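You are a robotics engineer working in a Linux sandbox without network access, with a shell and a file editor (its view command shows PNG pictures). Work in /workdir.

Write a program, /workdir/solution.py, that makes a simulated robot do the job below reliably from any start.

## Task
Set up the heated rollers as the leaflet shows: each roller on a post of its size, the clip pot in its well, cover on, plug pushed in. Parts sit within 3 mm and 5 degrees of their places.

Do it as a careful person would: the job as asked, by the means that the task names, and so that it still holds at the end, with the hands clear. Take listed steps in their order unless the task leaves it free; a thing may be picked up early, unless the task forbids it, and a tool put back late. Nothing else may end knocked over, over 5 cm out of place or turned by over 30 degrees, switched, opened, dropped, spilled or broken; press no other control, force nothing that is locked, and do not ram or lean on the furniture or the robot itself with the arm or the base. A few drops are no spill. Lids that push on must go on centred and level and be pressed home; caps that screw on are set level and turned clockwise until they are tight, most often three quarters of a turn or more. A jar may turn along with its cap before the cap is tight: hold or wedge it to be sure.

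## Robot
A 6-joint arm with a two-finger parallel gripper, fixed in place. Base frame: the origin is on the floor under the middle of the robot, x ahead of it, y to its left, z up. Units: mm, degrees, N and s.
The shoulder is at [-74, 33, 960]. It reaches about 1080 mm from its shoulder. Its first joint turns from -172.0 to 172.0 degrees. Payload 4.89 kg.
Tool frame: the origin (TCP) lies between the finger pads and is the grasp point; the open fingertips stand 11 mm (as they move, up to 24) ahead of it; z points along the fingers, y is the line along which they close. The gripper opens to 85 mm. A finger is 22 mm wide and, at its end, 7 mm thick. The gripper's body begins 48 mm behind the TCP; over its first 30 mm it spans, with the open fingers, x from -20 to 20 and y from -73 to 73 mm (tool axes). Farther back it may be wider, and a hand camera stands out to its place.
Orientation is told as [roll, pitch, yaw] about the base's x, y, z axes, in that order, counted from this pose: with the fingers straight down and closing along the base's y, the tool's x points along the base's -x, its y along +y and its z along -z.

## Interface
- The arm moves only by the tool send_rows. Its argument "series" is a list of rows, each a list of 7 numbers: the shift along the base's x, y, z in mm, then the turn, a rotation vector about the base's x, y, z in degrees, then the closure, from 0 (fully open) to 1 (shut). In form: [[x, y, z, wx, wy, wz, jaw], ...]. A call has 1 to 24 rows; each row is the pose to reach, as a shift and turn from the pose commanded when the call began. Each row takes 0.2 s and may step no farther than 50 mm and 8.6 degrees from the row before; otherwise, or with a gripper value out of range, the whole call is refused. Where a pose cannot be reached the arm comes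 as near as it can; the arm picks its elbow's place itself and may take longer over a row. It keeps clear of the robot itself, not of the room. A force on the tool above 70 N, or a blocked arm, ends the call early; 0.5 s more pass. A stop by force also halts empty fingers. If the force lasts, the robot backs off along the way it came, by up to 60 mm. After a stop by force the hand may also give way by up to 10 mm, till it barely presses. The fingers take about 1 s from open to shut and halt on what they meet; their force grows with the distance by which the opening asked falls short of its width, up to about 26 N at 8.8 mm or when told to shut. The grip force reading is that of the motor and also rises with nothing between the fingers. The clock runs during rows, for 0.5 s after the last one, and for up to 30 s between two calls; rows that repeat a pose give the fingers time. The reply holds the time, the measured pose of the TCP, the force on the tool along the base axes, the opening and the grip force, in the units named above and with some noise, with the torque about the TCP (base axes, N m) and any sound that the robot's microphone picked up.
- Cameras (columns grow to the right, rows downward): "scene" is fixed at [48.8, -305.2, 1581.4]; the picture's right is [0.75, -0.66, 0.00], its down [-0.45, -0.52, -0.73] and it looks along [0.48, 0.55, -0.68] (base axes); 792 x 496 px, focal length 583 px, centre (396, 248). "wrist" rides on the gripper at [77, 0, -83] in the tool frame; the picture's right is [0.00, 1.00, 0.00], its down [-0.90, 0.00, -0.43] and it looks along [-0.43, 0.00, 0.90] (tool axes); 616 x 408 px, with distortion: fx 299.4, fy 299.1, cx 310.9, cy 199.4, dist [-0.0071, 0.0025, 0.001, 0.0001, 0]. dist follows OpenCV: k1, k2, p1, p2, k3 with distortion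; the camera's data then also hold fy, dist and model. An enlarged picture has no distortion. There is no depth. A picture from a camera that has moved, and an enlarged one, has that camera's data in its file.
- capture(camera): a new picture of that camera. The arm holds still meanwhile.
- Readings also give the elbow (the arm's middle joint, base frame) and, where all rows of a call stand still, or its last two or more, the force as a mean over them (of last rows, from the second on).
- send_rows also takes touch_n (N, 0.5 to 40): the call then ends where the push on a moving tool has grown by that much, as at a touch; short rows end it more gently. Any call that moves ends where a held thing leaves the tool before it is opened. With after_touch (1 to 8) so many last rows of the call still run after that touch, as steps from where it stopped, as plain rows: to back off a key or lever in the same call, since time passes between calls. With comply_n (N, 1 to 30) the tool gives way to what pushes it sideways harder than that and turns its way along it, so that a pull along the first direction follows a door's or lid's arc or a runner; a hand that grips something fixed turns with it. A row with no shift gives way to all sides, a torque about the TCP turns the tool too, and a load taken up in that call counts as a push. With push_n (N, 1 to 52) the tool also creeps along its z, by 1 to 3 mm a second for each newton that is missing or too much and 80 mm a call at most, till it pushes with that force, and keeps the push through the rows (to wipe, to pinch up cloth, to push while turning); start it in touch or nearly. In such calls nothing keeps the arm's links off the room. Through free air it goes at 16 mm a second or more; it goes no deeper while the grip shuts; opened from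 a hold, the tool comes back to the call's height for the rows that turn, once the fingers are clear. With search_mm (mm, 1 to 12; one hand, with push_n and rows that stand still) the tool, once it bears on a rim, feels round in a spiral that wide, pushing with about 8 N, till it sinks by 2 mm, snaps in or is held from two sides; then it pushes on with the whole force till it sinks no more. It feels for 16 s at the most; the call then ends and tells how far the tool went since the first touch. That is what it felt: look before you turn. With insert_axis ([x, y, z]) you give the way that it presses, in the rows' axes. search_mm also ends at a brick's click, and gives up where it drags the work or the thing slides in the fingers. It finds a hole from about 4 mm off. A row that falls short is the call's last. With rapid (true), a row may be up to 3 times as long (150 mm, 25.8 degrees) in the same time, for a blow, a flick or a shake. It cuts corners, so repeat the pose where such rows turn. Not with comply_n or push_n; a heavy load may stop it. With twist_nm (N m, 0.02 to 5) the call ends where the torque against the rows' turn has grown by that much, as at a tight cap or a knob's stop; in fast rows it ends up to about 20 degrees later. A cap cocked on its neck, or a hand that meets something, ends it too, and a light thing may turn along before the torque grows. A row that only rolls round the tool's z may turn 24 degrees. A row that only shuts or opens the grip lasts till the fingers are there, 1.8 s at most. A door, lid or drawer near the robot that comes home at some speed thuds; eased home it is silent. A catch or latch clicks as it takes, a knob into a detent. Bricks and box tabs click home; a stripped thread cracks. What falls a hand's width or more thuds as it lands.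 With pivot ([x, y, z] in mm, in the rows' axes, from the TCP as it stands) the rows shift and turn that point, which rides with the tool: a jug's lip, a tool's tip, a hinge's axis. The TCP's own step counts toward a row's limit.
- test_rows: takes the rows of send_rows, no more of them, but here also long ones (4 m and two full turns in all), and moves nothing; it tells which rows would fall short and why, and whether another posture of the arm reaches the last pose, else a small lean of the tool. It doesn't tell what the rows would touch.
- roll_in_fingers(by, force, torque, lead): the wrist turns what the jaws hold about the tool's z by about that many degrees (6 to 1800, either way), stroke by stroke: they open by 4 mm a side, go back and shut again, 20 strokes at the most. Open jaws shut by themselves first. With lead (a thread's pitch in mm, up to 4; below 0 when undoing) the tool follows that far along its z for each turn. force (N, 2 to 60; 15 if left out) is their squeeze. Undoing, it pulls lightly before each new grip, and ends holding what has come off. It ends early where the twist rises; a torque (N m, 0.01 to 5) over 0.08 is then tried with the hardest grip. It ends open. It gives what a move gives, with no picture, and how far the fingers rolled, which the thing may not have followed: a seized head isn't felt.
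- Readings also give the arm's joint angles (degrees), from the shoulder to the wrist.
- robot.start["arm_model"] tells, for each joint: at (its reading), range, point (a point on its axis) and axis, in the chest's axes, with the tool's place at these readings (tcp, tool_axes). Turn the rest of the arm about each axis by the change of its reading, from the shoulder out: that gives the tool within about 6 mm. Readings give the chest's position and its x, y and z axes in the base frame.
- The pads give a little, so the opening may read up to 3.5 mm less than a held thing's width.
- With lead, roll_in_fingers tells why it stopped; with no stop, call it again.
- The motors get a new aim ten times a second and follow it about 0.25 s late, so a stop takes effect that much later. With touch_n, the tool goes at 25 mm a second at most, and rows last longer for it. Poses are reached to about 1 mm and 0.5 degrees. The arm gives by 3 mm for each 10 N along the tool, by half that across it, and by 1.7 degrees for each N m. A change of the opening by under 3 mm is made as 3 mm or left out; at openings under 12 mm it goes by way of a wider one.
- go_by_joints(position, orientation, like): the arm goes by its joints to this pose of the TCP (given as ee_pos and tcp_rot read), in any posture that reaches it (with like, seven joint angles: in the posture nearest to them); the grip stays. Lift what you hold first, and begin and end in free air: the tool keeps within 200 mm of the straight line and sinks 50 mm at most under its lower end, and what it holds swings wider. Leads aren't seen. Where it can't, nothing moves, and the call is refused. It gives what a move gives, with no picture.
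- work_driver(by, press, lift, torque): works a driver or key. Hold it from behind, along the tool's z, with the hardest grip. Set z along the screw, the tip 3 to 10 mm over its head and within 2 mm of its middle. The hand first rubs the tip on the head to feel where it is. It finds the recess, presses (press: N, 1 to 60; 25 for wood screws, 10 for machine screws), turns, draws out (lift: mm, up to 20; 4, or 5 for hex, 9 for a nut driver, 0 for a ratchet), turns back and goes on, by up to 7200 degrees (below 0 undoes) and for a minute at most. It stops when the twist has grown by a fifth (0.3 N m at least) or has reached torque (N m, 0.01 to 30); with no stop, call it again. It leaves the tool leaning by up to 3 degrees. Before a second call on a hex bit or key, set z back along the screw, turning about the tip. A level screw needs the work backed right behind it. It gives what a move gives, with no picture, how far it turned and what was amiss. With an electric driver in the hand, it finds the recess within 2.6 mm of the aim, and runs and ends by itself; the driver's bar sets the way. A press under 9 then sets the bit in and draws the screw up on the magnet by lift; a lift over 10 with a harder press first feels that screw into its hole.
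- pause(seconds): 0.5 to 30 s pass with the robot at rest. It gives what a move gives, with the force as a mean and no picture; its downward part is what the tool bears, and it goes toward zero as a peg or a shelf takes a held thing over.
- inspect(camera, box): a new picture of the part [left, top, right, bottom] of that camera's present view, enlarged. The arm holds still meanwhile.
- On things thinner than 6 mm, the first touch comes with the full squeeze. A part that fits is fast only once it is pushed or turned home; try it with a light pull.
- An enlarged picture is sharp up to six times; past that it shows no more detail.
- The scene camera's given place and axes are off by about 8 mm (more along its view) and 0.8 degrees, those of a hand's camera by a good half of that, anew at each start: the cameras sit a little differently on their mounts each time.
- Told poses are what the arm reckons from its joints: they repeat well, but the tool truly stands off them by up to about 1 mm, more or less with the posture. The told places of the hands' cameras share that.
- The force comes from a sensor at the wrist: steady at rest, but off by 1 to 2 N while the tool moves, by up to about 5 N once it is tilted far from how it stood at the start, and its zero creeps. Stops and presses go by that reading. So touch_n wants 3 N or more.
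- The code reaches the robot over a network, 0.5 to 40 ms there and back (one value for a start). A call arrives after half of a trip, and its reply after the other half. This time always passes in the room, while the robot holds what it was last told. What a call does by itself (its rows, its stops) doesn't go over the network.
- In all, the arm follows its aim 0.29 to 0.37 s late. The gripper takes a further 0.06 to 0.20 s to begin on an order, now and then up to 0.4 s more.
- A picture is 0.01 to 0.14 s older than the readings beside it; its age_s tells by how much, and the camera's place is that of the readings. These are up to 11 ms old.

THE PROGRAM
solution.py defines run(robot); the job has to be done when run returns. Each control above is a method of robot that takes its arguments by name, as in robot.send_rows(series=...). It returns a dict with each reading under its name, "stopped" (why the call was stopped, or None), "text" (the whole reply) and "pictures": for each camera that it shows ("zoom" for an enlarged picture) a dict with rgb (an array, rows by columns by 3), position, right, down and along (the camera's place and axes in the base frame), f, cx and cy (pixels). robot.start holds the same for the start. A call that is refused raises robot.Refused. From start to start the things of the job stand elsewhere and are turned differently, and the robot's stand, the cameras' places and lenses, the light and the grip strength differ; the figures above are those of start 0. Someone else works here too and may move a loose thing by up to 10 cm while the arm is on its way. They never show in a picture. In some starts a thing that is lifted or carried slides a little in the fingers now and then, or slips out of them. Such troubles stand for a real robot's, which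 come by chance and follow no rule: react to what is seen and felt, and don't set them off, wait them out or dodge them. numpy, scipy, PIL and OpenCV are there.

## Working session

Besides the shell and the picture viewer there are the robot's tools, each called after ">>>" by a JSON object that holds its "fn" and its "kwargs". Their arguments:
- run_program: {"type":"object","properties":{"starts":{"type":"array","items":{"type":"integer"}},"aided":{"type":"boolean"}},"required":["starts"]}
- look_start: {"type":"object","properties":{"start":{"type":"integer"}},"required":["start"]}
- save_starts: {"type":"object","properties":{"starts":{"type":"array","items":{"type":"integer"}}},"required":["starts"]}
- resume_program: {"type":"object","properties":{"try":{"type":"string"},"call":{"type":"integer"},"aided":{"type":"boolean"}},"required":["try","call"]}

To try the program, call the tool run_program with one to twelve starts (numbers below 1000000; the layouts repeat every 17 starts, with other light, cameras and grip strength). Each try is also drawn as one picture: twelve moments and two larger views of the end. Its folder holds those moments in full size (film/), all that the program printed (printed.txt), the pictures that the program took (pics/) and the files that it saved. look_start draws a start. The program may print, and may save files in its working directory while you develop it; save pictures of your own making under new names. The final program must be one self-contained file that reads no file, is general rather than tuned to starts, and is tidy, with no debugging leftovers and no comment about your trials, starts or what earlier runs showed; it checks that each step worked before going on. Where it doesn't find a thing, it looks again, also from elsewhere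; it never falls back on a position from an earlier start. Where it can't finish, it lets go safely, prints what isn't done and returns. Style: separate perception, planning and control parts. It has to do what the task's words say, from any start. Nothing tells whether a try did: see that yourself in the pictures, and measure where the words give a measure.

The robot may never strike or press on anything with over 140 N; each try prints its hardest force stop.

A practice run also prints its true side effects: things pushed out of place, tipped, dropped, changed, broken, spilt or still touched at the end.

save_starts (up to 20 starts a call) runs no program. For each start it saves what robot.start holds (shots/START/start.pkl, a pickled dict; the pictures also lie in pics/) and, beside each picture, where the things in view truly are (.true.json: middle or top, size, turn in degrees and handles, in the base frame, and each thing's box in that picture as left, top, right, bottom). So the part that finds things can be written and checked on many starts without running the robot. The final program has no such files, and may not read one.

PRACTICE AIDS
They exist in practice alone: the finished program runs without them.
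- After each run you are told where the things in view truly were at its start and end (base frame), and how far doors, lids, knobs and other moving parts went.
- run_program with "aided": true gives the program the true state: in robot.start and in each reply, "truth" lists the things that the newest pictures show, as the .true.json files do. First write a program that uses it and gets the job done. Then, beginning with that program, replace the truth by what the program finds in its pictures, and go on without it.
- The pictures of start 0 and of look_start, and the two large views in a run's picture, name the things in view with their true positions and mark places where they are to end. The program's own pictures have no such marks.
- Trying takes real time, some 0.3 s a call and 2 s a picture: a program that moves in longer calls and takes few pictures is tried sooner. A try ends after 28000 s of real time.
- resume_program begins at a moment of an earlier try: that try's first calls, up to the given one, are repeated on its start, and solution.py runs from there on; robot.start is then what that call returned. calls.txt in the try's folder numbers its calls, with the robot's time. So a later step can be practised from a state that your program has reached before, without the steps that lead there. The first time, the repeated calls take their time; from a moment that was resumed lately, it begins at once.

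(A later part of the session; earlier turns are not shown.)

```bash
cd /workdir && cat src/f_control.py src/h_job.py
```

```text
# ======================================================================================
# Control
# ======================================================================================

class Hand:
    """Sends motions to the robot and keeps its latest readings."""

    def __init__(self, robot, kinematics):
        self.robot = robot
        self.kinematics = kinematics
        self.reading = robot.start
        self.closure = 0.0
        self.sounds = []

    @property
    def pose(self):
        turned = Rotation.from_euler("xyz", self.reading["tcp_rot"], degrees=True).as_matrix()
        return frame(self.reading["ee_pos"], turned @ POINTING_DOWN)

    @property
    def opening(self):
        return float(np.clip(self.reading["gripper_width"], 0, FULL_OPENING))

    @property
    def force(self):
        return np.array(self.reading.get("mean force", self.reading["force"]), float)

    def send(self, rows, **options):
        series = [[*map(float, row), self.closure] for row in rows]
        self.reading = self.robot.send_rows(series=series, **options)
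        self.sounds += [line for line in self.reading["text"].splitlines() if "heard" in line]
        return self.reading["stopped"]

    def follow(self, poses, **options):
        """Goes through the poses, one to a row. Returns why it stopped early, or None."""
        base = self.pose
        for first in range(0, len(poses), 21):
            chunk = poses[first:first + 21]
            rows = [[*(pose[:3, 3] - base[:3, 3]), *turn_vector(pose[:3, :3] @ base[:3, :3].T)]
                    for pose in chunk]
            stopped = self.send(rows, **options)
            if stopped:
                return stopped
            if "out of reach" in self.reading["text"]:
                return "out of reach"
            base = chunk[-1]
        return None

    def move(self, *waypoints, step=45.0):
        """Moves through free air, pausing at each waypoint so that no corner is cut."""
        poses, last = [], self.pose
        for pose in waypoints:
            poses += [*self.kinematics.between(last, pose, step, 8.0), pose]
            last = pose
        stopped = self.follow(poses)
        if stopped:
            raise Trouble(f"a move ended early ({stopped})")

    def settle(self, pose, tolerance=0.45):
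        """Takes out what is left between the arm's pose and the one asked."""
        for _ in range(3):
            distance, angle = gap(self.pose, pose)
            if distance < tolerance and angle < 0.3:
                break
            self.move(pose)

    def feel(self, goal, touch, step=5.0):
        """Moves straight toward the goal until it is there or meets a push of so many newtons."""
        poses = [*self.kinematics.between(self.pose, goal, step, 3.0), goal]
        stopped = self.follow(poses, touch_n=touch)
        if stopped and "as much as was asked" not in stopped:
            raise Trouble(f"a move ended early ({stopped})")
        return bool(stopped)

    def nudge(self, shift):
        """Shifts the arm's aim, even against a push, and waits for a steady force reading."""
        stopped = self.send([[*shift, 0, 0, 0]] * 3)
        if stopped:
            raise Trouble(f"a move ended early ({stopped})")

    def press_down(self, goal, drag, most=35.0):
        """Goes down to the goal's height, dragging by so much at each step; then eases off."""
        aim = self.pose
        for _ in range(18):
            left = self.short_of(goal, -Z)
            if left < 0.5 or self.force[2] > most:
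                break
            step = drag - Z * min(3.0, left + 1)
            self.nudge(step)
            aim = shifted(aim, step)
        self.nudge(self.pose[:3, 3] - aim[:3, 3])

    def push_until_snap(self, goal, direction, unloaded, most=30.0):
        """Pushes toward the goal step by step, giving way to forces from the side. It bears down
        a little, so that the thing pushed against keeps its footing. True at a snap."""
        self.sounds.clear()
        for _ in range(14):
            force = self.force - unloaded
            if self.short_of(goal, direction) < 0 or -force @ direction > most:
                break
            aside = force - Z * 1.5 - direction * (force @ direction)
            self.nudge(1.5 * direction + np.clip(0.15 * aside, -1, 1))
            if any("snap" in sound for sound in self.sounds):
                return True
        return False

    def search(self, direction, push=8.0, width=5.0):
        """Feels round on a rim, pushing this way, until the held thing sinks in."""
        self.send([np.zeros(6)] * 2, push_n=push, search_mm=width,
                  insert_axis=[float(v) for v in direction])

    def short_of(self, goal, direction):
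        return float((goal[:3, 3] - self.pose[:3, 3]) @ direction)

    def holds(self, width):
        return -4.0 < self.opening - width < 2.5

    def aim_fingers(self, opening):
        """Sets the opening that the fingers take during the next motion."""
        self.closure = float(np.clip(1 - opening / FULL_OPENING, 0, 1))

    def set_fingers(self, opening):
        self.aim_fingers(opening)
        self.send([np.zeros(6)])

    def picture(self, camera="wrist", box=None):
        if box is None:
            return self.robot.capture(camera=camera)["pictures"][camera]
        return self.robot.inspect(camera=camera, box=[int(v) for v in box])["pictures"]["zoom"]


class Job:
    """The steps of the leaflet, each of them checked, and the ways back from a step that failed."""

    MOST_TROUBLES = 8  # with the same things left to do
    MOST_STEPS = 150

    def __init__(self, robot):
        self.mishaps = (Trouble, robot.Refused, np.linalg.LinAlgError, cv2.error)
        self.scene = Scene()
        self.pilot = Pilot(robot, self.scene)
        self.hand, self.planner = self.pilot.hand, self.pilot.planner
        self.scout = Scout(self.pilot, self.scene)
        self.begun = False
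        self.upset = False

    def run(self):
        troubles = Counter()
        for _ in range(self.MOST_STEPS):
            step = self.next_step()
            if step is None:
                return
            try:
                step()
            except self.mishaps as trouble:
                print(f"Looking again: {trouble}.")
                self.upset = self.begun
                troubles[self.left_to_do()] += 1
                if max(troubles.values()) > self.MOST_TROUBLES:
                    break
        raise GiveUp("too many steps failed")

    def next_step(self):
        if not self.begun:
            return self.begin
        if self.upset:
            return self.recover
        for kind in KINDS:
            if self.scene.free_seats(kind):
                return partial(self.bring_part, kind)
        if not self.scene.covered:
            return self.put_cover_on
        return None if self.scene.plugged else self.plug_in

    def left_to_do(self):
        scene = self.scene
        left = [f"{len(scene.free_seats(kind))} x {kind.name}" for kind in KINDS
                if scene.free_seats(kind)]
        return ", ".join(left + ["cover"] * (not scene.covered) + ["plug"] * (not scene.plugged))

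    # ---- The steps

    def begin(self):
        self.scout.first_look()
        self.begun = True

    def bring_part(self, kind):
        """One move toward seating a part of this kind."""
        move = self.planner.next_part_move(self.hand.pose, kind)
        if move is None:
            raise Trouble(f"no {kind.name} can be taken")
        part = move.part
        if not (part.examined or part.plainly_standing):
            self.scout.examine(part)
            return
        self.approach(move)
        part = self.scout.sight_part(part)
        move = self.planner.next_part_move(self.hand.pose, kind, only=part)
        if move is None:
            return
        self.take(move)
        if move.home:
            self.lower_home(move, POST_HEIGHT - DECK_HEIGHT + 8)
            self.release(move)
            self.scout.confirm_part(Part(kind, move.target))
        else:
            self.set_down(move, move.place)
            self.scene.add(Part(part.kind, move.target))

    def put_cover_on(self):
        scene, scout = self.scene, self.scout
        scout.find_cover()
        if scene.covered:
            return
        if not scene.cover_over_heater:
            scout.check_seats()
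        if not scene.filled:
            raise Trouble("a part has left its place")
        move = self.planned(self.planner.cover_move)
        self.approach(move)
        scene.loose_cover = scout.sight_thing(move, scene.loose_cover)
        move = self.planned(self.planner.cover_move)
        self.take(move)
        self.lower_home(move, 20.0)
        self.hand.feel(shifted(self.hand.pose, -Z * 10), 10.0, 2.0)
        self.release(move)
        if not scout.cover_is_on([self.pilot.snap()]):
            raise Trouble("the cover does not sit in its place")

    def plug_in(self):
        scene, scout = self.scene, self.scout
        if scout.plug_is_in():
            return
        scout.find_plug()
        move = self.planned(self.planner.plug_move)
        self.approach(move)
        scene.loose_plug = scout.sight_thing(move, scene.loose_plug)
        move = self.planned(self.planner.plug_move)
        self.take(move)
        if move.then:
            move = self.change_grip(move)
        self.gauge_hold(move)
        self.push_home(move)
        self.release(move)

    def recover(self):
        """Empties the hand and, while there are parts to seat, brings them up to date."""
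        about = self.hand.pose[:3, 3]
        self.empty_hand()
        if not self.scene.filled:
            self.scout.check_seats()
            self.scout.survey(about)
        self.upset = False

    # ---- Taking and putting

    def planned(self, plan):
        move = plan(self.hand.pose)
        if move is None:
            raise Trouble("the next thing is out of reach")
        return move

    def approach(self, move):
        if abs(self.hand.opening - move.opening) > 2:
            self.hand.set_fingers(move.opening)
        self.pilot.travel(move.behind(move.pick))

    def take(self, move):
        hand, name = self.hand, move.handling.name
        if max(gap(hand.pose, move.behind(move.pick))) > 0.8:
            self.approach(move)
        self.scout.fresh = False
        if move.part:
            self.scene.loose.remove(move.part)
        if hand.feel(move.pick, 6.0) and gap(hand.pose, move.pick)[0] > 2.5:
            raise Trouble(f"the fingers met something on their way to the {name}")
        hand.set_fingers(0.0)
        if not hand.holds(move.grip.width):
            raise Trouble(f"the fingers did not close on the {name}")
        if move.handling.name == "cover":
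            self.scene.loose_cover = None
        self.pilot.held = move
        hand.move(move.above(move.pick))

    def release(self, move):
        self.hand.set_fingers(move.opening)
        self.pilot.held = None
        self.hand.move(move.behind(self.hand.pose))

    def set_down(self, move, pose):
        """Brings the tool down to this pose, or to where the thing touches, and lets go."""
        self.pilot.travel(move.above(pose))
        self.hand.feel(shifted(pose, -Z * 3), 4.0, 4.0)
        self.release(move)

    def line_up(self, move):
        """Checks the hold and the heater from over the seat. False if the heater was moved."""
        scene, view = self.scene, self.pilot.snap()
        self.scout.check_hold(view, move)
        if move.part:
            view = view.hiding([Part(move.part.kind, view.tool @ inverse(move.grip.tool)).solid])
        seat = inverse(scene.heater) @ move.target
        in_place = self.scout.track_heater(view)
        if not in_place:
            self.scout.review_heater()
        move.target, cost = self.planner.best_target(
            self.hand.pose, move.handling, move.grip,
            scene.heater @ seat @ (SPINS if move.part else SPINS[:1]), scene.solids(), 0.0)
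        if cost == np.inf:
            raise Trouble(f"the {move.handling.name} cannot be put home in this grip")
        return in_place

    def lower_home(self, move, free_height):
        """Lowers the thing into its seat, feeling its way for the last stretch."""
        hand = self.hand
        for attempt in range(4):
            self.pilot.travel(move.above(move.place))
            if not self.line_up(move):
                continue
            if max(gap(hand.pose, move.above(move.place))) > 3:
                continue
            hand.move(shifted(move.place, Z * free_height))
            hand.feel(shifted(move.place, -Z * 6), 7.0)
            if attempt and hand.short_of(move.place, -Z) > 2.5:
                hand.search(-Z)
            if hand.short_of(move.place, -Z) <= 2.5:
                return
            hand.move(move.above(move.place))
        raise Trouble(f"the {move.handling.name} does not go home")

    def change_grip(self, move):
        """Draws the plug's low end along the table, pressing, until it lies level in the fingers."""
        hand, after = self.hand, move.then
        drag = after.origin[:3, 0] * DRAG
        self.pilot.travel(after.above(shifted(after.pick, -drag)))
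        self.pilot.held = after
        hand.press_down(shifted(after.pick, -Z * 2), drag / 14)
        hand.move(after.above(hand.pose))
        return after

    def gauge_hold(self, move):
        """Notes how the plug sits in the fingers; its height there is felt against the table."""
        hand, rest = self.hand, self.planner.touch_down(move)
        self.pilot.travel(move.above(rest @ move.grip.tool))
        self.scout.check_hold(self.pilot.snap(), move)
        down = rest @ move.grip.tool
        if not hand.feel(shifted(down, -Z * 8), 4.0, 3.0):
            raise Trouble("the plug does not touch the table")
        hand.nudge(-Z * 2)
        move.grip = Grip(shifted(move.grip.tool, Z * hand.short_of(down, -Z)), move.grip.width)
        hand.move(move.above(hand.pose))

    def push_home(self, move):
        """Pushes the plug into the inlet until it snaps."""
        hand, inward = self.hand, move.target[:3, 0]
        self.pilot.travel(self.planner.run_up(move))
        hand.feel(move.drawn_back(LEAST_RUN_UP), 6.0)
        hand.settle(move.drawn_back(LEAST_RUN_UP))
        hand.nudge(np.zeros(3))
        unloaded = hand.force
        hand.feel(move.drawn_back(NOSE_LENGTH - 5), 7.0, 2.0)
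        if hand.short_of(move.place, inward) > NOSE_LENGTH - 3:
            hand.search(inward, width=4.0)
        if hand.short_of(move.place, inward) <= NOSE_LENGTH - 2:
            if hand.push_until_snap(move.drawn_back(-3), inward, unloaded):
                return
        hand.move(shifted(hand.pose, -inward * (LEAST_RUN_UP + 4 - hand.short_of(move.place, inward))))
        raise Trouble("the plug does not snap in")

    def empty_hand(self):
        """Puts what the fingers hold back where it came from, and backs away."""
        hand, move = self.hand, self.pilot.held
        if move and hand.holds(move.grip.width):
            self.set_down(move, move.pick)
            return
        self.pilot.held = None
        if hand.closure == 1:
            hand.set_fingers(max(hand.opening + 10, 15))
        if hand.pose[2, 3] < self.scene.table + 200:
            hand.move(self.planner.way_out(hand.pose))

    def let_go(self):
        """Leaves nothing in the fingers, and the hand clear of the things."""
        hand = self.hand
        with suppress(*self.mishaps):
            if self.begun:
                self.empty_hand()
        with suppress(*self.mishaps):
            if self.pilot.held:
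                hand.feel(shifted(hand.pose, -Z * (hand.pose[2, 3] - self.scene.table)), 4.0)
                self.release(self.pilot.held)


def run(robot):
    job = Job(robot)
    try:
        job.run()
    except GiveUp as reason:
        job.let_go()
        print(f"Not done, as {reason}: {job.left_to_do()}.")
    else:
        print("Done: rollers and pot seated, cover on, plug in.")
```

```bash
cd /workdir && cat src/a_head.py src/e1_scene.py src/e2_grips.py
```

```text
"""Sets up a heated roller set: rollers on their posts, clip pot, cover, plug.

The file has five parts: the sizes of the things, geometry, perception, planning, and control
with the job itself. Lengths are in mm, angles in degrees, poses are 4 x 4 matrices.
"""
import copy
import itertools
import math
from collections import Counter
from contextlib import suppress
from dataclasses import dataclass, field, replace
from functools import cache, cached_property, partial

import cv2
import numpy as np
from scipy.spatial.transform import Rotation

# ======================================================================================
# The things
# ======================================================================================


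@dataclass(frozen=True)
class Kind:
    """A kind of cylindrical part. Its frame: origin in the middle, z toward its top."""
    name: str
    count: int
    radius: float
    length: float
    hue: float
    hue_range: float
    saturation: float  # the least that still counts as its colour
    tint: tuple  # a mix of red, green and blue that is higher on it than on wood or grey


LARGE = Kind("large roller", 4, 19.0, 62.0, 283.0, 36.0, 0.20, (0.5, -1.0, 0.5))
MEDIUM = Kind("medium roller", 4, 16.0, 62.0, 345.0, 25.0, 0.26, (0.5, -1.0, 0.5))
SMALL = Kind("small roller", 4, 12.5, 62.0, 160.0, 42.0, 0.22, (-1.0, 0.5, 0.5))
POT = Kind("clip pot", 1, 22.5, 60.0, 48.0, 16.0, 0.55, (0.0, 0.73, -1.0))
KINDS = (LARGE, MEDIUM, SMALL, POT)  # in the leaflet's order

RING_WIDTH = 4.0  # of the white rings at a roller's ends
LABEL = (-12.7, 10.0)  # where the pot's white label begins and ends along its axis

# Heater frame: origin on the table under its middle, x toward the well, y toward the large posts.
HEATER_HALF = (145.0, 78.0)
LEDGE_HEIGHT = 49.5
DECK_HALF = (141.2, 74.0)
DECK_HEIGHT = 58.0
DECK_EDGE_HEIGHT = 56.3
DECK_GREY = (1.055, 1.0, 1.045)  # red, green and blue
POST_HEIGHT = 107.0
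POST_COLUMNS = (55.2, -0.8, -56.8, -112.8)
POST_ROWS = {LARGE: 46.3, MEDIUM: -2.7, SMALL: -47.6}
POST_TOP_RADII = {LARGE: 9.0, MEDIUM: 6.0, SMALL: 3.0}
WELL = (108.6, 0.0, 50.0)
INLET = (145.0, 30.0, 24.0)
INLET_HALF = (9.9, 5.3)


@dataclass(frozen=True)
class Seat:
    """Where the middle of a part of this kind belongs, in the heater's frame."""
    kind: Kind
    place: tuple


SEATS = (*(Seat(kind, (x, y, DECK_HEIGHT + kind.length / 2))
           for kind, y in POST_ROWS.items() for x in POST_COLUMNS),
         Seat(POT, (*WELL[:2], WELL[2] + POT.length / 2)))

# Cover frame: origin in the middle of its rim, x along the handle.
COVER_HALF = (145.0, 78.0)
COVER_HEIGHT = 78.5
HANDLE_HALF = (35.0, 8.0, 12.25)

# Plug frame: origin in the middle of its body, x toward the nose.
PLUG_HALF = (15.0, 12.0, 8.5)
NOSE_HALF = (6.25, 8.5, 4.2)
NOSE_LENGTH = 13.0

MAT_HALF = (135.0, 130.0)
MAT_HEIGHT = 8.0

# Leaflet frame: origin in the middle of its foot, y the way it leans.
LEAFLET_SIZE = (420.0, 297.0)
LEAFLET_LEAN = 25.5

USUAL_TABLE_HEIGHT = 740.0  # only where the search begins; the height is then measured

FULL_OPENING = 85.0


class Trouble(Exception):
    """A step did not work; the job looks again and goes on from what it finds."""


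class GiveUp(Exception):
    """The job cannot be finished."""


@dataclass(eq=False)
class Scene:
    """What is known of the things on the table."""
    heater: np.ndarray = None
    leaflet: np.ndarray = None
    mat: np.ndarray = None
    loose_cover: np.ndarray = None
    loose_plug: np.ndarray = None
    loose: list = field(default_factory=list)
    taken: list = field(default_factory=list)
    covered: bool = False
    plugged: bool = False

    @property
    def table(self):
        return self.heater[2, 3]

    @property
    def seated(self):
        return [self.part_in(seat) for seat in self.taken]

    @property
    def parts(self):
        return self.loose + self.seated

    @property
    def cover_seat(self):
        return self.heater @ frame(Z * LEDGE_HEIGHT)

    @property
    def plug_seat(self):
        return self.heater @ level(np.add(INLET, X * PLUG_HALF[0]), 180)

    @property
    def cover_over_heater(self):
        return self.loose_cover is not None and Box(self.heater, (*HEATER_HALF, 300)).distance(
            self.loose_cover[:3, 3]) < 60

    @property
    def filled(self):
        return len(self.taken) == len(SEATS)

    def part_in(self, seat):
        return Part(seat.kind, self.heater @ frame(seat.place))

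    def free_seats(self, kind):
        return [seat for seat in SEATS if seat.kind is kind and seat not in self.taken]

    def missing(self, kind):
        return kind.count - sum(part.kind is kind for part in self.parts)

    def on_heater(self, part):
        return bool(np.all(np.abs(carry(inverse(self.heater), part.centre)[:2]) < HEATER_HALF))

    def support(self, point):
        """The height of what lies under this point."""
        for pose, half, height in ((self.heater, HEATER_HALF, DECK_HEIGHT),
                                   (self.mat, np.add(MAT_HALF, 4), MAT_HEIGHT)):
            if pose is not None and np.all(np.abs(carry(inverse(pose), point)[:2]) < half):
                return self.table + height
        return self.table

    def rested(self, part):
        """The part set exactly on what bears it, if it stands or lies flat there."""
        for axis in (Z * np.sign(part.axis[2]), unit(part.axis * (1, 1, 0))):
            height = self.support(part.centre) + depth_below(part.kind, axis)
            if angle_between(axis, part.axis) < 5 and abs(height - part.centre[2]) < 4.5:
                return replace(part, pose=axis_frame((*part.centre[:2], height), axis))
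        return part

    def seat_of(self, part):
        """The free seat in which this part sits, or None."""
        return next((seat for seat in self.free_seats(part.kind) if part.tilt < 6
                     and np.linalg.norm(self.part_in(seat).centre - part.centre) < 4.5), None)

    def add(self, part):
        if seat := self.seat_of(part):
            self.taken.append(seat)
        else:
            self.loose.append(self.rested(part))

    def in_front(self, part, eye):
        """The solids of the other parts that lie nearer to the eye than this one."""
        away = np.linalg.norm(part.centre - eye)
        return [other.solid for other in self.parts
                if np.linalg.norm(other.centre - eye) < away
                and np.linalg.norm(other.centre - part.centre) > part.kind.radius]

    def backdrop(self):
        """The leaflet with its stand, and the wall; as long as it is not found, more room."""
        width, height = LEAFLET_SIZE
        foot = self.leaflet
        if foot is None:
            foot, width = self.heater @ frame((-40, 205, 0)), width + 200
        sheet = foot @ frame(rotation=turn(-X * LEAFLET_LEAN)) @ frame((0, 50, height / 2))
        return [Box(sheet, (width / 2, 50, height / 2)),
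                Box(self.heater @ frame((0, 900, 0)), (2000, 490, 2000))]

    def solids(self, without=None):
        """All that the arm must keep clear of, but for the table and the one part."""
        post = POST_HEIGHT - DECK_HEIGHT
        solids = [Box(self.heater, (*HEATER_HALF, DECK_HEIGHT)), *self.backdrop()]
        solids += [Cylinder(self.heater @ frame(top - Z * post / 2), radius + 2, post)
                   for top, radius in post_tops()]
        solids += [part.solid for part in self.parts if part is not without]
        if self.mat is not None:
            solids.append(Box(self.mat, (*MAT_HALF, MAT_HEIGHT)))
        cover = self.cover_seat if self.covered else self.loose_cover
        if cover is not None:
            solids += [cover_shell(cover), cover_handle(cover)]
        return solids

    def free_spots(self, part, room):
        """Places on the mat and before the heater with so much room about them, nearest first."""
        spots = carry(self.heater, lattice(range(-120, 121, 60), (-150, -195), (0,)))
        if self.mat is not None:
            spots = np.concatenate([spots, carry(self.mat, lattice(
                span(90, 30), span(90, 30), (MAT_HEIGHT,)))])
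        raised = spots[:, None] + Z * 60
        standing = [solid for solid in self.solids(part) if solid.pose is not self.mat]
        free = np.minimum(points_clearance(raised, np.zeros(1), standing, limit=room),
                          points_clearance(raised - Z * 45, np.zeros(1), standing, limit=room))
        away = np.linalg.norm(spots - part.centre, axis=1)
        return [spots[i] for i in np.argsort(away) if free[i] >= room and away[i] > 40][:10]


@dataclass(eq=False)
class Grip:
    """A way to hold a thing: the tool's pose in the thing's frame, and how little it is liked."""
    tool: np.ndarray
    width: float
    cost: float = 0.0

    @staticmethod
    def at(tips, pointing, closing, width, cost=0.0):
        """The grip with the fingertips at this point, pointing this way."""
        rotation = np.stack([np.cross(closing, pointing), closing, pointing], 1)
        return Grip(frame(tips - pointing * fingertip_reach(width), rotation), width, cost)

    @property
    def slant(self):
        """The angle between the fingers and the thing's own down."""
        return angle_between(self.tool[:3, 2], -Z)

    @property
    def tips(self):
        return carry(self.tool, Z * fingertip_reach(self.width))

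    def turns_into(self, other):
        """Whether pressing the thing's tail on the table gives the other grip, a little deeper."""
        return (self.tool[:3, 1] @ other.tool[:3, 1] > 0 and self.tool[0, 2] < other.tool[0, 2]
                and np.linalg.norm(self.tips - other.tips - Z * 3) < 2.5)


@dataclass(eq=False)
class Handling:
    """How a sort of thing is taken and carried."""
    name: str
    grips: list
    balls: np.ndarray  # that fill it, in its own frame
    outline: callable
    lift: float  # it goes straight up, and comes straight down, by so much
    approach: float = 70.0  # the open hand comes in and leaves so far along its fingers
    spare: float = 10.0  # the fingers open so much wider than it
    most_turn: float = 360.0
    swing: float = 4.0  # how far it is apt to turn between the fingers


def as_balls(points, radius=0.0):
    return np.column_stack([points, np.full(len(points), radius)])


@cache
def part_handling(kind):
    """A part is gripped across its middle line, from any slant, or else from end to end."""
    body, width = Cylinder(np.eye(4), kind.radius, kind.length), 2 * kind.radius
    line = span(kind.length / 2 - 1, 1.0)[:, None] * Z
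    grips = [Grip.at(X * bite, X, side * Z, kind.length, 8.0) for side in (1, -1) for bite in (8, 3)]
    for slant, height, bite in itertools.product(range(-165, 166, 15), (17, 8, 0, -8, -17),
                                                 (13, 8, 3)):
        pointing = turn(Y * slant) @ -Z
        grip = Grip.at(Z * height + pointing * bite, pointing, Y, width)
        across, _, deep = (fingertip_reach(width) * Z - carry(inverse(grip.tool), line)).T
        contact = np.sum((np.abs(across) < 10) & (deep > 1.5) & (deep < 35))
        if contact >= 14 and clearance(grip.tool[None], body_balls(width), [body])[0] > 4:
            grip.cost = 0.2 * abs(contact - 25) + 0.3 * max(0, 8 - bite) + 0.04 * abs(slant)
            grips.append(grip)
    core = np.linspace(-1, 1, 4)[:, None] * Z * (kind.length / 2 - kind.radius)
    balls = np.concatenate([as_balls(core, kind.radius), as_balls(body.corners()[::2])])
    return Handling(kind.name, grips, balls, partial(part_outline, kind), 78.0)


@cache
def cover_handling():
    """The cover is gripped across its handle; slanted grips reach farther."""
    grips = []
    for yaw, slant in itertools.product((0, 180), range(-50, 51, 10)):
        _, closing, pointing = tool_rotation(yaw, slant).T
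        level_part = pointing * (1, 1, 0)
        tips = Z * (COVER_HEIGHT + 5.5 + 11 * np.linalg.norm(level_part)) + 8 * level_part
        grips.append(Grip.at(tips, pointing, closing, 2 * HANDLE_HALF[1], 0.1 * abs(slant)))
    points = lattice(*(np.linspace(-half, half, round(half / 14)) for half in COVER_HALF),
                     (0, COVER_HEIGHT))
    return Handling("cover", grips, as_balls(points), cover_outline, 86.0, spare=48.0, swing=0.0)


@cache
def plug_handling():
    """The plug is gripped across its body. It is not turned far, lest its cord wind up."""
    grips = []
    for yaw, lean, (back, height) in itertools.product(
            (180, 0), (-40, -30, -20, -10, 0, 5, 7.5, 10, 15, 20), ((1.5, 2.5), (1.5, 7), (5, 6))):
        _, closing, pointing = tool_rotation(yaw, lean if yaw else -lean).T
        tips = np.array([-back, 0, height - PLUG_HALF[2] + 11 * abs(pointing[0])])
        cost = 0.05 * abs(lean - 20) + 1.5 * height + (0 if yaw else 2)
        grips.append(Grip.at(tips, pointing, closing, 2 * PLUG_HALF[1], cost))
    points = lattice((-PLUG_HALF[0], 0, PLUG_HALF[0] + NOSE_LENGTH),
                     *((-half, half) for half in PLUG_HALF[1:]))
    return Handling("plug", grips, as_balls(points), plug_outline, 24.0, approach=32.0,
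                    spare=14.0, most_turn=180.0)


@dataclass(eq=False)
class Move:
    """A thing taken by a grip from its origin to its target."""
    handling: Handling
    origin: np.ndarray
    grip: Grip
    target: np.ndarray
    cost: float
    home: bool = True  # the target is where it belongs
    part: Part = None
    then: "Move" = None  # goes on from the target in another grip, without letting go

    @property
    def pick(self):
        return self.origin @ self.grip.tool

    @property
    def place(self):
        return self.target @ self.grip.tool

    @property
    def load(self):
        """Balls that fill the held thing, in the tool's frame."""
        balls = self.handling.balls
        return np.column_stack([carry(inverse(self.grip.tool), balls[:, :3]), balls[:, 3]])

    @property
    def opening(self):
        return min(FULL_OPENING, self.grip.width + self.handling.spare)

    def above(self, pose):
        return shifted(pose, Z * self.handling.lift)

    def behind(self, pose):
        return pose @ frame(-Z * self.handling.approach)

    def drawn_back(self, distance):
        """The tool's pose with the thing so far short of its target along its own x."""
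        return self.target @ frame(-X * distance) @ self.grip.tool
```

```bash
cd /workdir && cat src/e3_planner.py
```

```text
LEAST_RUN_UP = 18.0  # the plug comes straight at the inlet for so far
DRAG = 30.0  # it is drawn so far along the table to turn it in the fingers
SPINS = np.stack([level((0, 0, 0), spin) for spin in range(0, 360, 15)])
NO_LOAD = np.zeros((0, 4))


class Planner:
    """Chooses routes, viewpoints, grips and places that are in reach and clear of the scene."""

    def __init__(self, kinematics, camera, scene):
        self.kinematics, self.camera, self.scene = kinematics, camera, scene

    def room(self, poses, balls, solids):
        """For each pose, the least of the hand's room, the links' room and the joints' margin."""
        _, margin, links = self.kinematics.solve(poses)
        radii, floor = np.full(links.shape[1], Kinematics.LINK_RADIUS + 5), self.scene.table
        return np.minimum.reduce([2 * margin, clearance(poses, balls, solids, floor),
                                  points_clearance(links, radii, solids, floor)])

    def wrist_angle(self, poses):
        return self.kinematics.solve(np.reshape(poses, (-1, 4, 4)))[0][:, 5]

    # ---- Routes and viewpoints

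    def drawn_in(self, pose, pull, rise):
        inward = unit((self.kinematics.origin - pose[:3, 3]) * (1, 1, 0))
        return shifted(pose, inward * pull + Z * rise)

    def detours(self, start, goal):
        """Lists of waypoints, the shortest first: straight, over the top, round by the base."""
        yield [goal]
        heights = max(start[2, 3], goal[2, 3]) + np.array([0, 40, 90, 160])
        for height in heights:
            yield [shifted(pose, Z * (height - pose[2, 3])) for pose in (start, goal)] + [goal]
        straight = self.kinematics.between(start, goal, 4.0)
        for height, share, pull in itertools.product(heights, (0.5, 0.15, 0.85), (90, 200)):
            middle = straight[int(share * len(straight))]
            middle = self.drawn_in(middle, pull, height - middle[2, 3])
            yield [middle, goal]
            yield [shifted(start, Z * 40), middle, shifted(goal, Z * 40), goal]
        for pull, rise, *backs in itertools.product((90, 30, 200), (30, 110), (0, 90), (0, 90, 160)):
            first, last = (pose @ frame(-Z * back) for pose, back in zip((start, goal), backs))
            height = max(first[2, 3], last[2, 3]) + rise
            yield [first, *(self.drawn_in(pose, pull, height - pose[2, 3]) for pose in (first, last)),
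                   last, goal]

    def route(self, start, goal, opening, load=NO_LOAD):
        """Waypoints from start to goal for the hand and what it holds, or None.

        Away from its ends a route should have ample room; a tighter one is the last resort.
        """
        balls, solids = np.concatenate([hand_balls(opening), load]), self.scene.solids()
        ends = self.room(np.stack([start, goal]), balls, solids) - 1.0
        tight, most_spare = None, 0.0
        for waypoints in self.detours(start, goal):
            legs = [leg for leg in itertools.pairwise([start, *waypoints]) if max(gap(*leg)) > 0.05]
            poses = np.concatenate([start[None], *(self.kinematics.between(*leg, 12) for leg in legs)])
            room, steps = self.room(poses, balls, solids), (np.arange(len(poses)) - 3).clip(0)
            ample, least = (np.minimum(ends[0] + gain * steps, ends[1] + gain * steps[::-1])
                            .clip(max=cap) for gain, cap in ((1.5, 12), (0.3, 6)))
            if np.all(room >= ample):
                return [waypoint for _, waypoint in legs]
            if np.min(room - least) > most_spare:
                tight, most_spare = [waypoint for _, waypoint in legs], np.min(room - least)
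        return tight

    def route_to_view(self, start, target, distance, bearing, slant, opening, load=NO_LOAD):
        """A route to where the camera looks at the target as nearly as may be as asked, or None.

        The bearing is the way from the target to the camera; the slant is told from straight down.
        """
        changes = lattice(span(180, 15), span(40, 8), (1.0, 0.88, 1.12, 1.3))
        changes = changes[np.argsort(np.abs(changes - (0, 0, 1)) @ (0.5, 1.0, 50.0))]
        pitches = angle_between(self.camera[:3, 2], Z) - slant - changes[:, 1:2]
        poses = np.tile(np.eye(4), (len(changes), 1, 1))
        poses[:, :3, :3] = (turn((bearing + 180 + changes[:, :1]) * Z) @ turn(pitches * Y)
                            @ POINTING_DOWN)
        sight = self.camera[:3, 3] + self.camera[:3, 2] * distance * changes[:, 2:]
        poses[:, :3, 3] = target - np.einsum("nij,nj->ni", poses[:, :3, :3], sight)
        balls, solids = np.concatenate([hand_balls(opening), load]), self.scene.solids()
        for batch in np.array_split(poses, 16):
            free = (self.room(batch, balls, solids) > 18) & (batch[:, 2, 3] > self.scene.table + 110)
            for pose in batch[free][:3]:
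                route = self.route(start, pose, opening, load)
                if route is not None:
                    return route
        return None

    # ---- Taking and putting

    def rate(self, poses, width, handling, solids, need):
        """The cost of closing or opening the fingers at each pose; infinite with too little room.

        The open hand moves along its fingers, the closed hand straight up or down.
        """
        room = np.where(poses[:, 2, 2] < -0.25, 7.0, -np.inf)
        stages = [(share * handling.approach, 0, width + handling.spare)
                  for share in (0, 1, 0.17, 0.35, 0.6)]
        stages += [(0, share * handling.lift, width) for share in (0, 1, 0.2, 0.45, 0.7)]
        for back, up, opening in stages:
            alive = np.flatnonzero(room >= need)
            if len(alive):
                moved = frame(Z * up) @ poses[alive] @ frame(-Z * back)
                room[alive] = np.minimum(room[alive], self.room(moved, hand_balls(opening), solids))
        tilt = np.degrees(np.arccos(np.clip(-poses[:, 2, 2], -1, 1)))
        stretch = (14 - self.kinematics.solve(poses)[1]).clip(0)
        return np.where(room >= need, 7 - room + 0.03 * tilt + 0.15 * stretch, np.inf)

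    def best_target(self, start, handling, grip, targets, solids, need):
        """The target at which a thing in this grip is best put down, and the cost of that."""
        poses = targets @ grip.tool
        turned = np.abs(self.wrist_angle(poses) - self.wrist_angle(start))
        costs = (self.rate(poses, grip.width, handling, solids, need) + 0.012 * turned
                 + np.linspace(0, 1, len(poses)))
        costs[turned > handling.most_turn] = np.inf
        return targets[costs.argmin()], costs.min()

    def best_move(self, start, handling, origins, targets, solids, need):
        """The best way to take a thing to one of the targets, or None.

        The origins are all the poses that the thing may be said to have, if it is round.
        """
        picks = []
        for width in {grip.width for grip in handling.grips}:
            grips = [grip for grip in handling.grips if grip.width == width]
            poses = np.concatenate([origins @ grip.tool for grip in grips])
            costs = (self.rate(poses, width, handling, solids, need)
                     + 0.008 * np.abs(self.wrist_angle(poses) - self.wrist_angle(start)))
            picks += [(row.min() + grip.cost, origins[row.argmin()], grip)
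                      for grip, row in zip(grips, costs.reshape(len(grips), -1))]
        best, least = None, np.inf
        for cost, origin, grip in sorted(picks, key=lambda pick: pick[0]):
            if len(targets) and cost + 1 < least:
                target, more = self.best_target(origin @ grip.tool, handling, grip, targets, solids,
                                                need)
                if cost + more < least:
                    best, least = Move(handling, origin, grip, target, cost + more), cost + more
        return best

    def seat_targets(self, kind):
        """The poses of the free seats over which no loose part lies."""
        loose = [part.solid for part in self.scene.loose]
        poses = [self.scene.part_in(seat).pose for seat in self.scene.free_seats(kind)]
        return np.array([pose @ spin for pose in poses if clearance(
            np.stack([pose, shifted(pose, Z * 50)]), part_handling(kind).balls, loose).min() > 1
                         for spin in SPINS])

    def part_move(self, start, part, aim, need):
        """A move that seats the part, stands it on a free spot or lays it there; or None."""
        kind, handling = part.kind, part_handling(part.kind)
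        if aim == "seat":
            most_slant, targets = 20, self.seat_targets(kind)
        elif aim == "stand":
            most_slant, targets = 80, np.array([
                frame(spot + Z * kind.length / 2) @ spin
                for spot in self.scene.free_spots(part, 52) for spin in SPINS])
        else:
            most_slant, targets = 180, np.array([
                axis_frame(spot + Z * kind.radius,
                           turn(Z * swing) @ ((self.kinematics.origin - spot) * (1, 1, 0))) @ spin
                for spot in self.scene.free_spots(part, 66)[:4] for swing in (0, 50, -50)
                for spin in SPINS])
        handling = replace(handling, grips=[g for g in handling.grips if g.slant < most_slant])
        move = self.best_move(start, handling, part.pose @ SPINS, targets, self.scene.solids(part),
                              need)
        return move and replace(move, home=aim == "seat", part=part)

    def next_part_move(self, start, kind, only=None):
        """The next move toward a seat of this kind; what lies in the way is moved first."""
        loose = self.scene.loose
        wanted = [part for part in loose if part.kind is kind]
        fallen = [part for part in loose if self.scene.on_heater(part)]
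        near = [part for part in loose if part not in wanted and any(
            np.linalg.norm(part.centre - other.centre) < 100 for other in fallen + wanted)]
        rounds = [(fallen, 2.0), (fallen, 0.5), (wanted, 2.0), (wanted, 0.8), (near, 1.0),
                  (fallen + wanted, -2.0)]
        for (parts, need), aim in itertools.product(rounds, ("seat", "stand", "lay")):
            moves = [self.part_move(start, part, aim, need) for part in parts
                     if only in (None, part) and (aim != "seat" or part.kind is kind)]
            if any(moves):
                return min(filter(None, moves), key=lambda move: move.cost)
        return None

    def cover_move(self, start):
        """If the handle cannot be reached squarely, the closing fingers turn the cover a little."""
        scene, handling = self.scene, cover_handling()
        others = replace(scene, loose_cover=None).solids()
        for twist in (0, 15, -15, 30, -30, 42, -42):
            origin = nudged(scene.loose_cover, (0, 0, 0, 0, 0, twist))
            if twist == 0 or clearance(origin[None], handling.balls, others)[0] > 5:
                move = self.best_move(start, handling, origin[None], scene.cover_seat @ SPINS[::12],
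                                      [*others, cover_shell(origin)], 1.5)
                if move:
                    return move
        return None

    def plug_rests(self):
        """Poses of the plug on the table that its cord allows, those before the inlet first."""
        places = np.concatenate([lattice((0,), (0,), (85, 65, 45)),
                                 lattice((0, 45, 90), (-50, -70), (70, 85))])
        return np.array([
            self.scene.heater @ level((INLET[0] + away, INLET[1] + aside, PLUG_HALF[2]), 180 + swing)
            for swing, aside, away in places])

    def has_room(self, poses, grip):
        return self.room(poses, hand_balls(grip.width), self.scene.solids()) > 1.5

    def plug_move(self, start):
        """A move to the inlet. If no grip serves at both ends, the grip is changed on the way."""
        scene, handling, solids = self.scene, plug_handling(), self.scene.solids()
        run_up = nudged(scene.plug_seat, (-LEAST_RUN_UP, 0, 0, 0, 0, 0))
        fitting = [grip for grip in handling.grips if self.has_room(run_up @ grip.tool[None], grip)]

        def best(grips, origins, target):
            return self.best_move(start, replace(handling, grips=grips), origins, target[None],
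                                  solids, 1.5)

        if move := best(fitting, scene.loose_plug[None], scene.plug_seat):
            return move
        moves, rests = [], self.plug_rests()
        drag = frame((-DRAG, 0, handling.lift))
        for final in fitting:
            free = rests[self.has_room(rests @ drag @ final.tool, final)]
            last = best([final], free, scene.plug_seat) if len(free) else None
            for grip in handling.grips:
                if last and grip.turns_into(final):
                    move = best([grip], scene.loose_plug[None], last.pick @ inverse(grip.tool))
                    moves.append(move and replace(move, cost=move.cost + last.cost, then=last))
        return min(filter(None, moves), key=lambda move: move.cost, default=None)

    def touch_down(self, move):
        """A pose near the inlet at which the held plug can be touched to the table."""
        rests = np.concatenate([self.plug_rests(), move.origin[None]])
        poses = rests @ move.grip.tool
        turned = np.abs(self.wrist_angle(poses) - self.wrist_angle(move.place))
        free = self.has_room(poses, move.grip) & (turned < move.handling.most_turn)
        return rests[np.argmax(np.append(free[:-1], True))]

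    def run_up(self, move):
        """The tool's pose from which the plug comes at the inlet: as far back as is in reach."""
        poses = np.stack([move.drawn_back(run) for run in (40, 28, LEAST_RUN_UP)])
        return poses[np.argmax(np.append(self.has_room(poses[:-1], move.grip), True))]

    def way_out(self, start):
        """A pose to which the empty hand can back out from among the things."""
        poses = np.stack([start @ frame(-Z * 70), shifted(start, Z * 70), start @ frame(-Z * 30),
                          start])
        return poses[np.argmax(np.append(self.kinematics.solve(poses)[1][:-1] > 0, True))]
```

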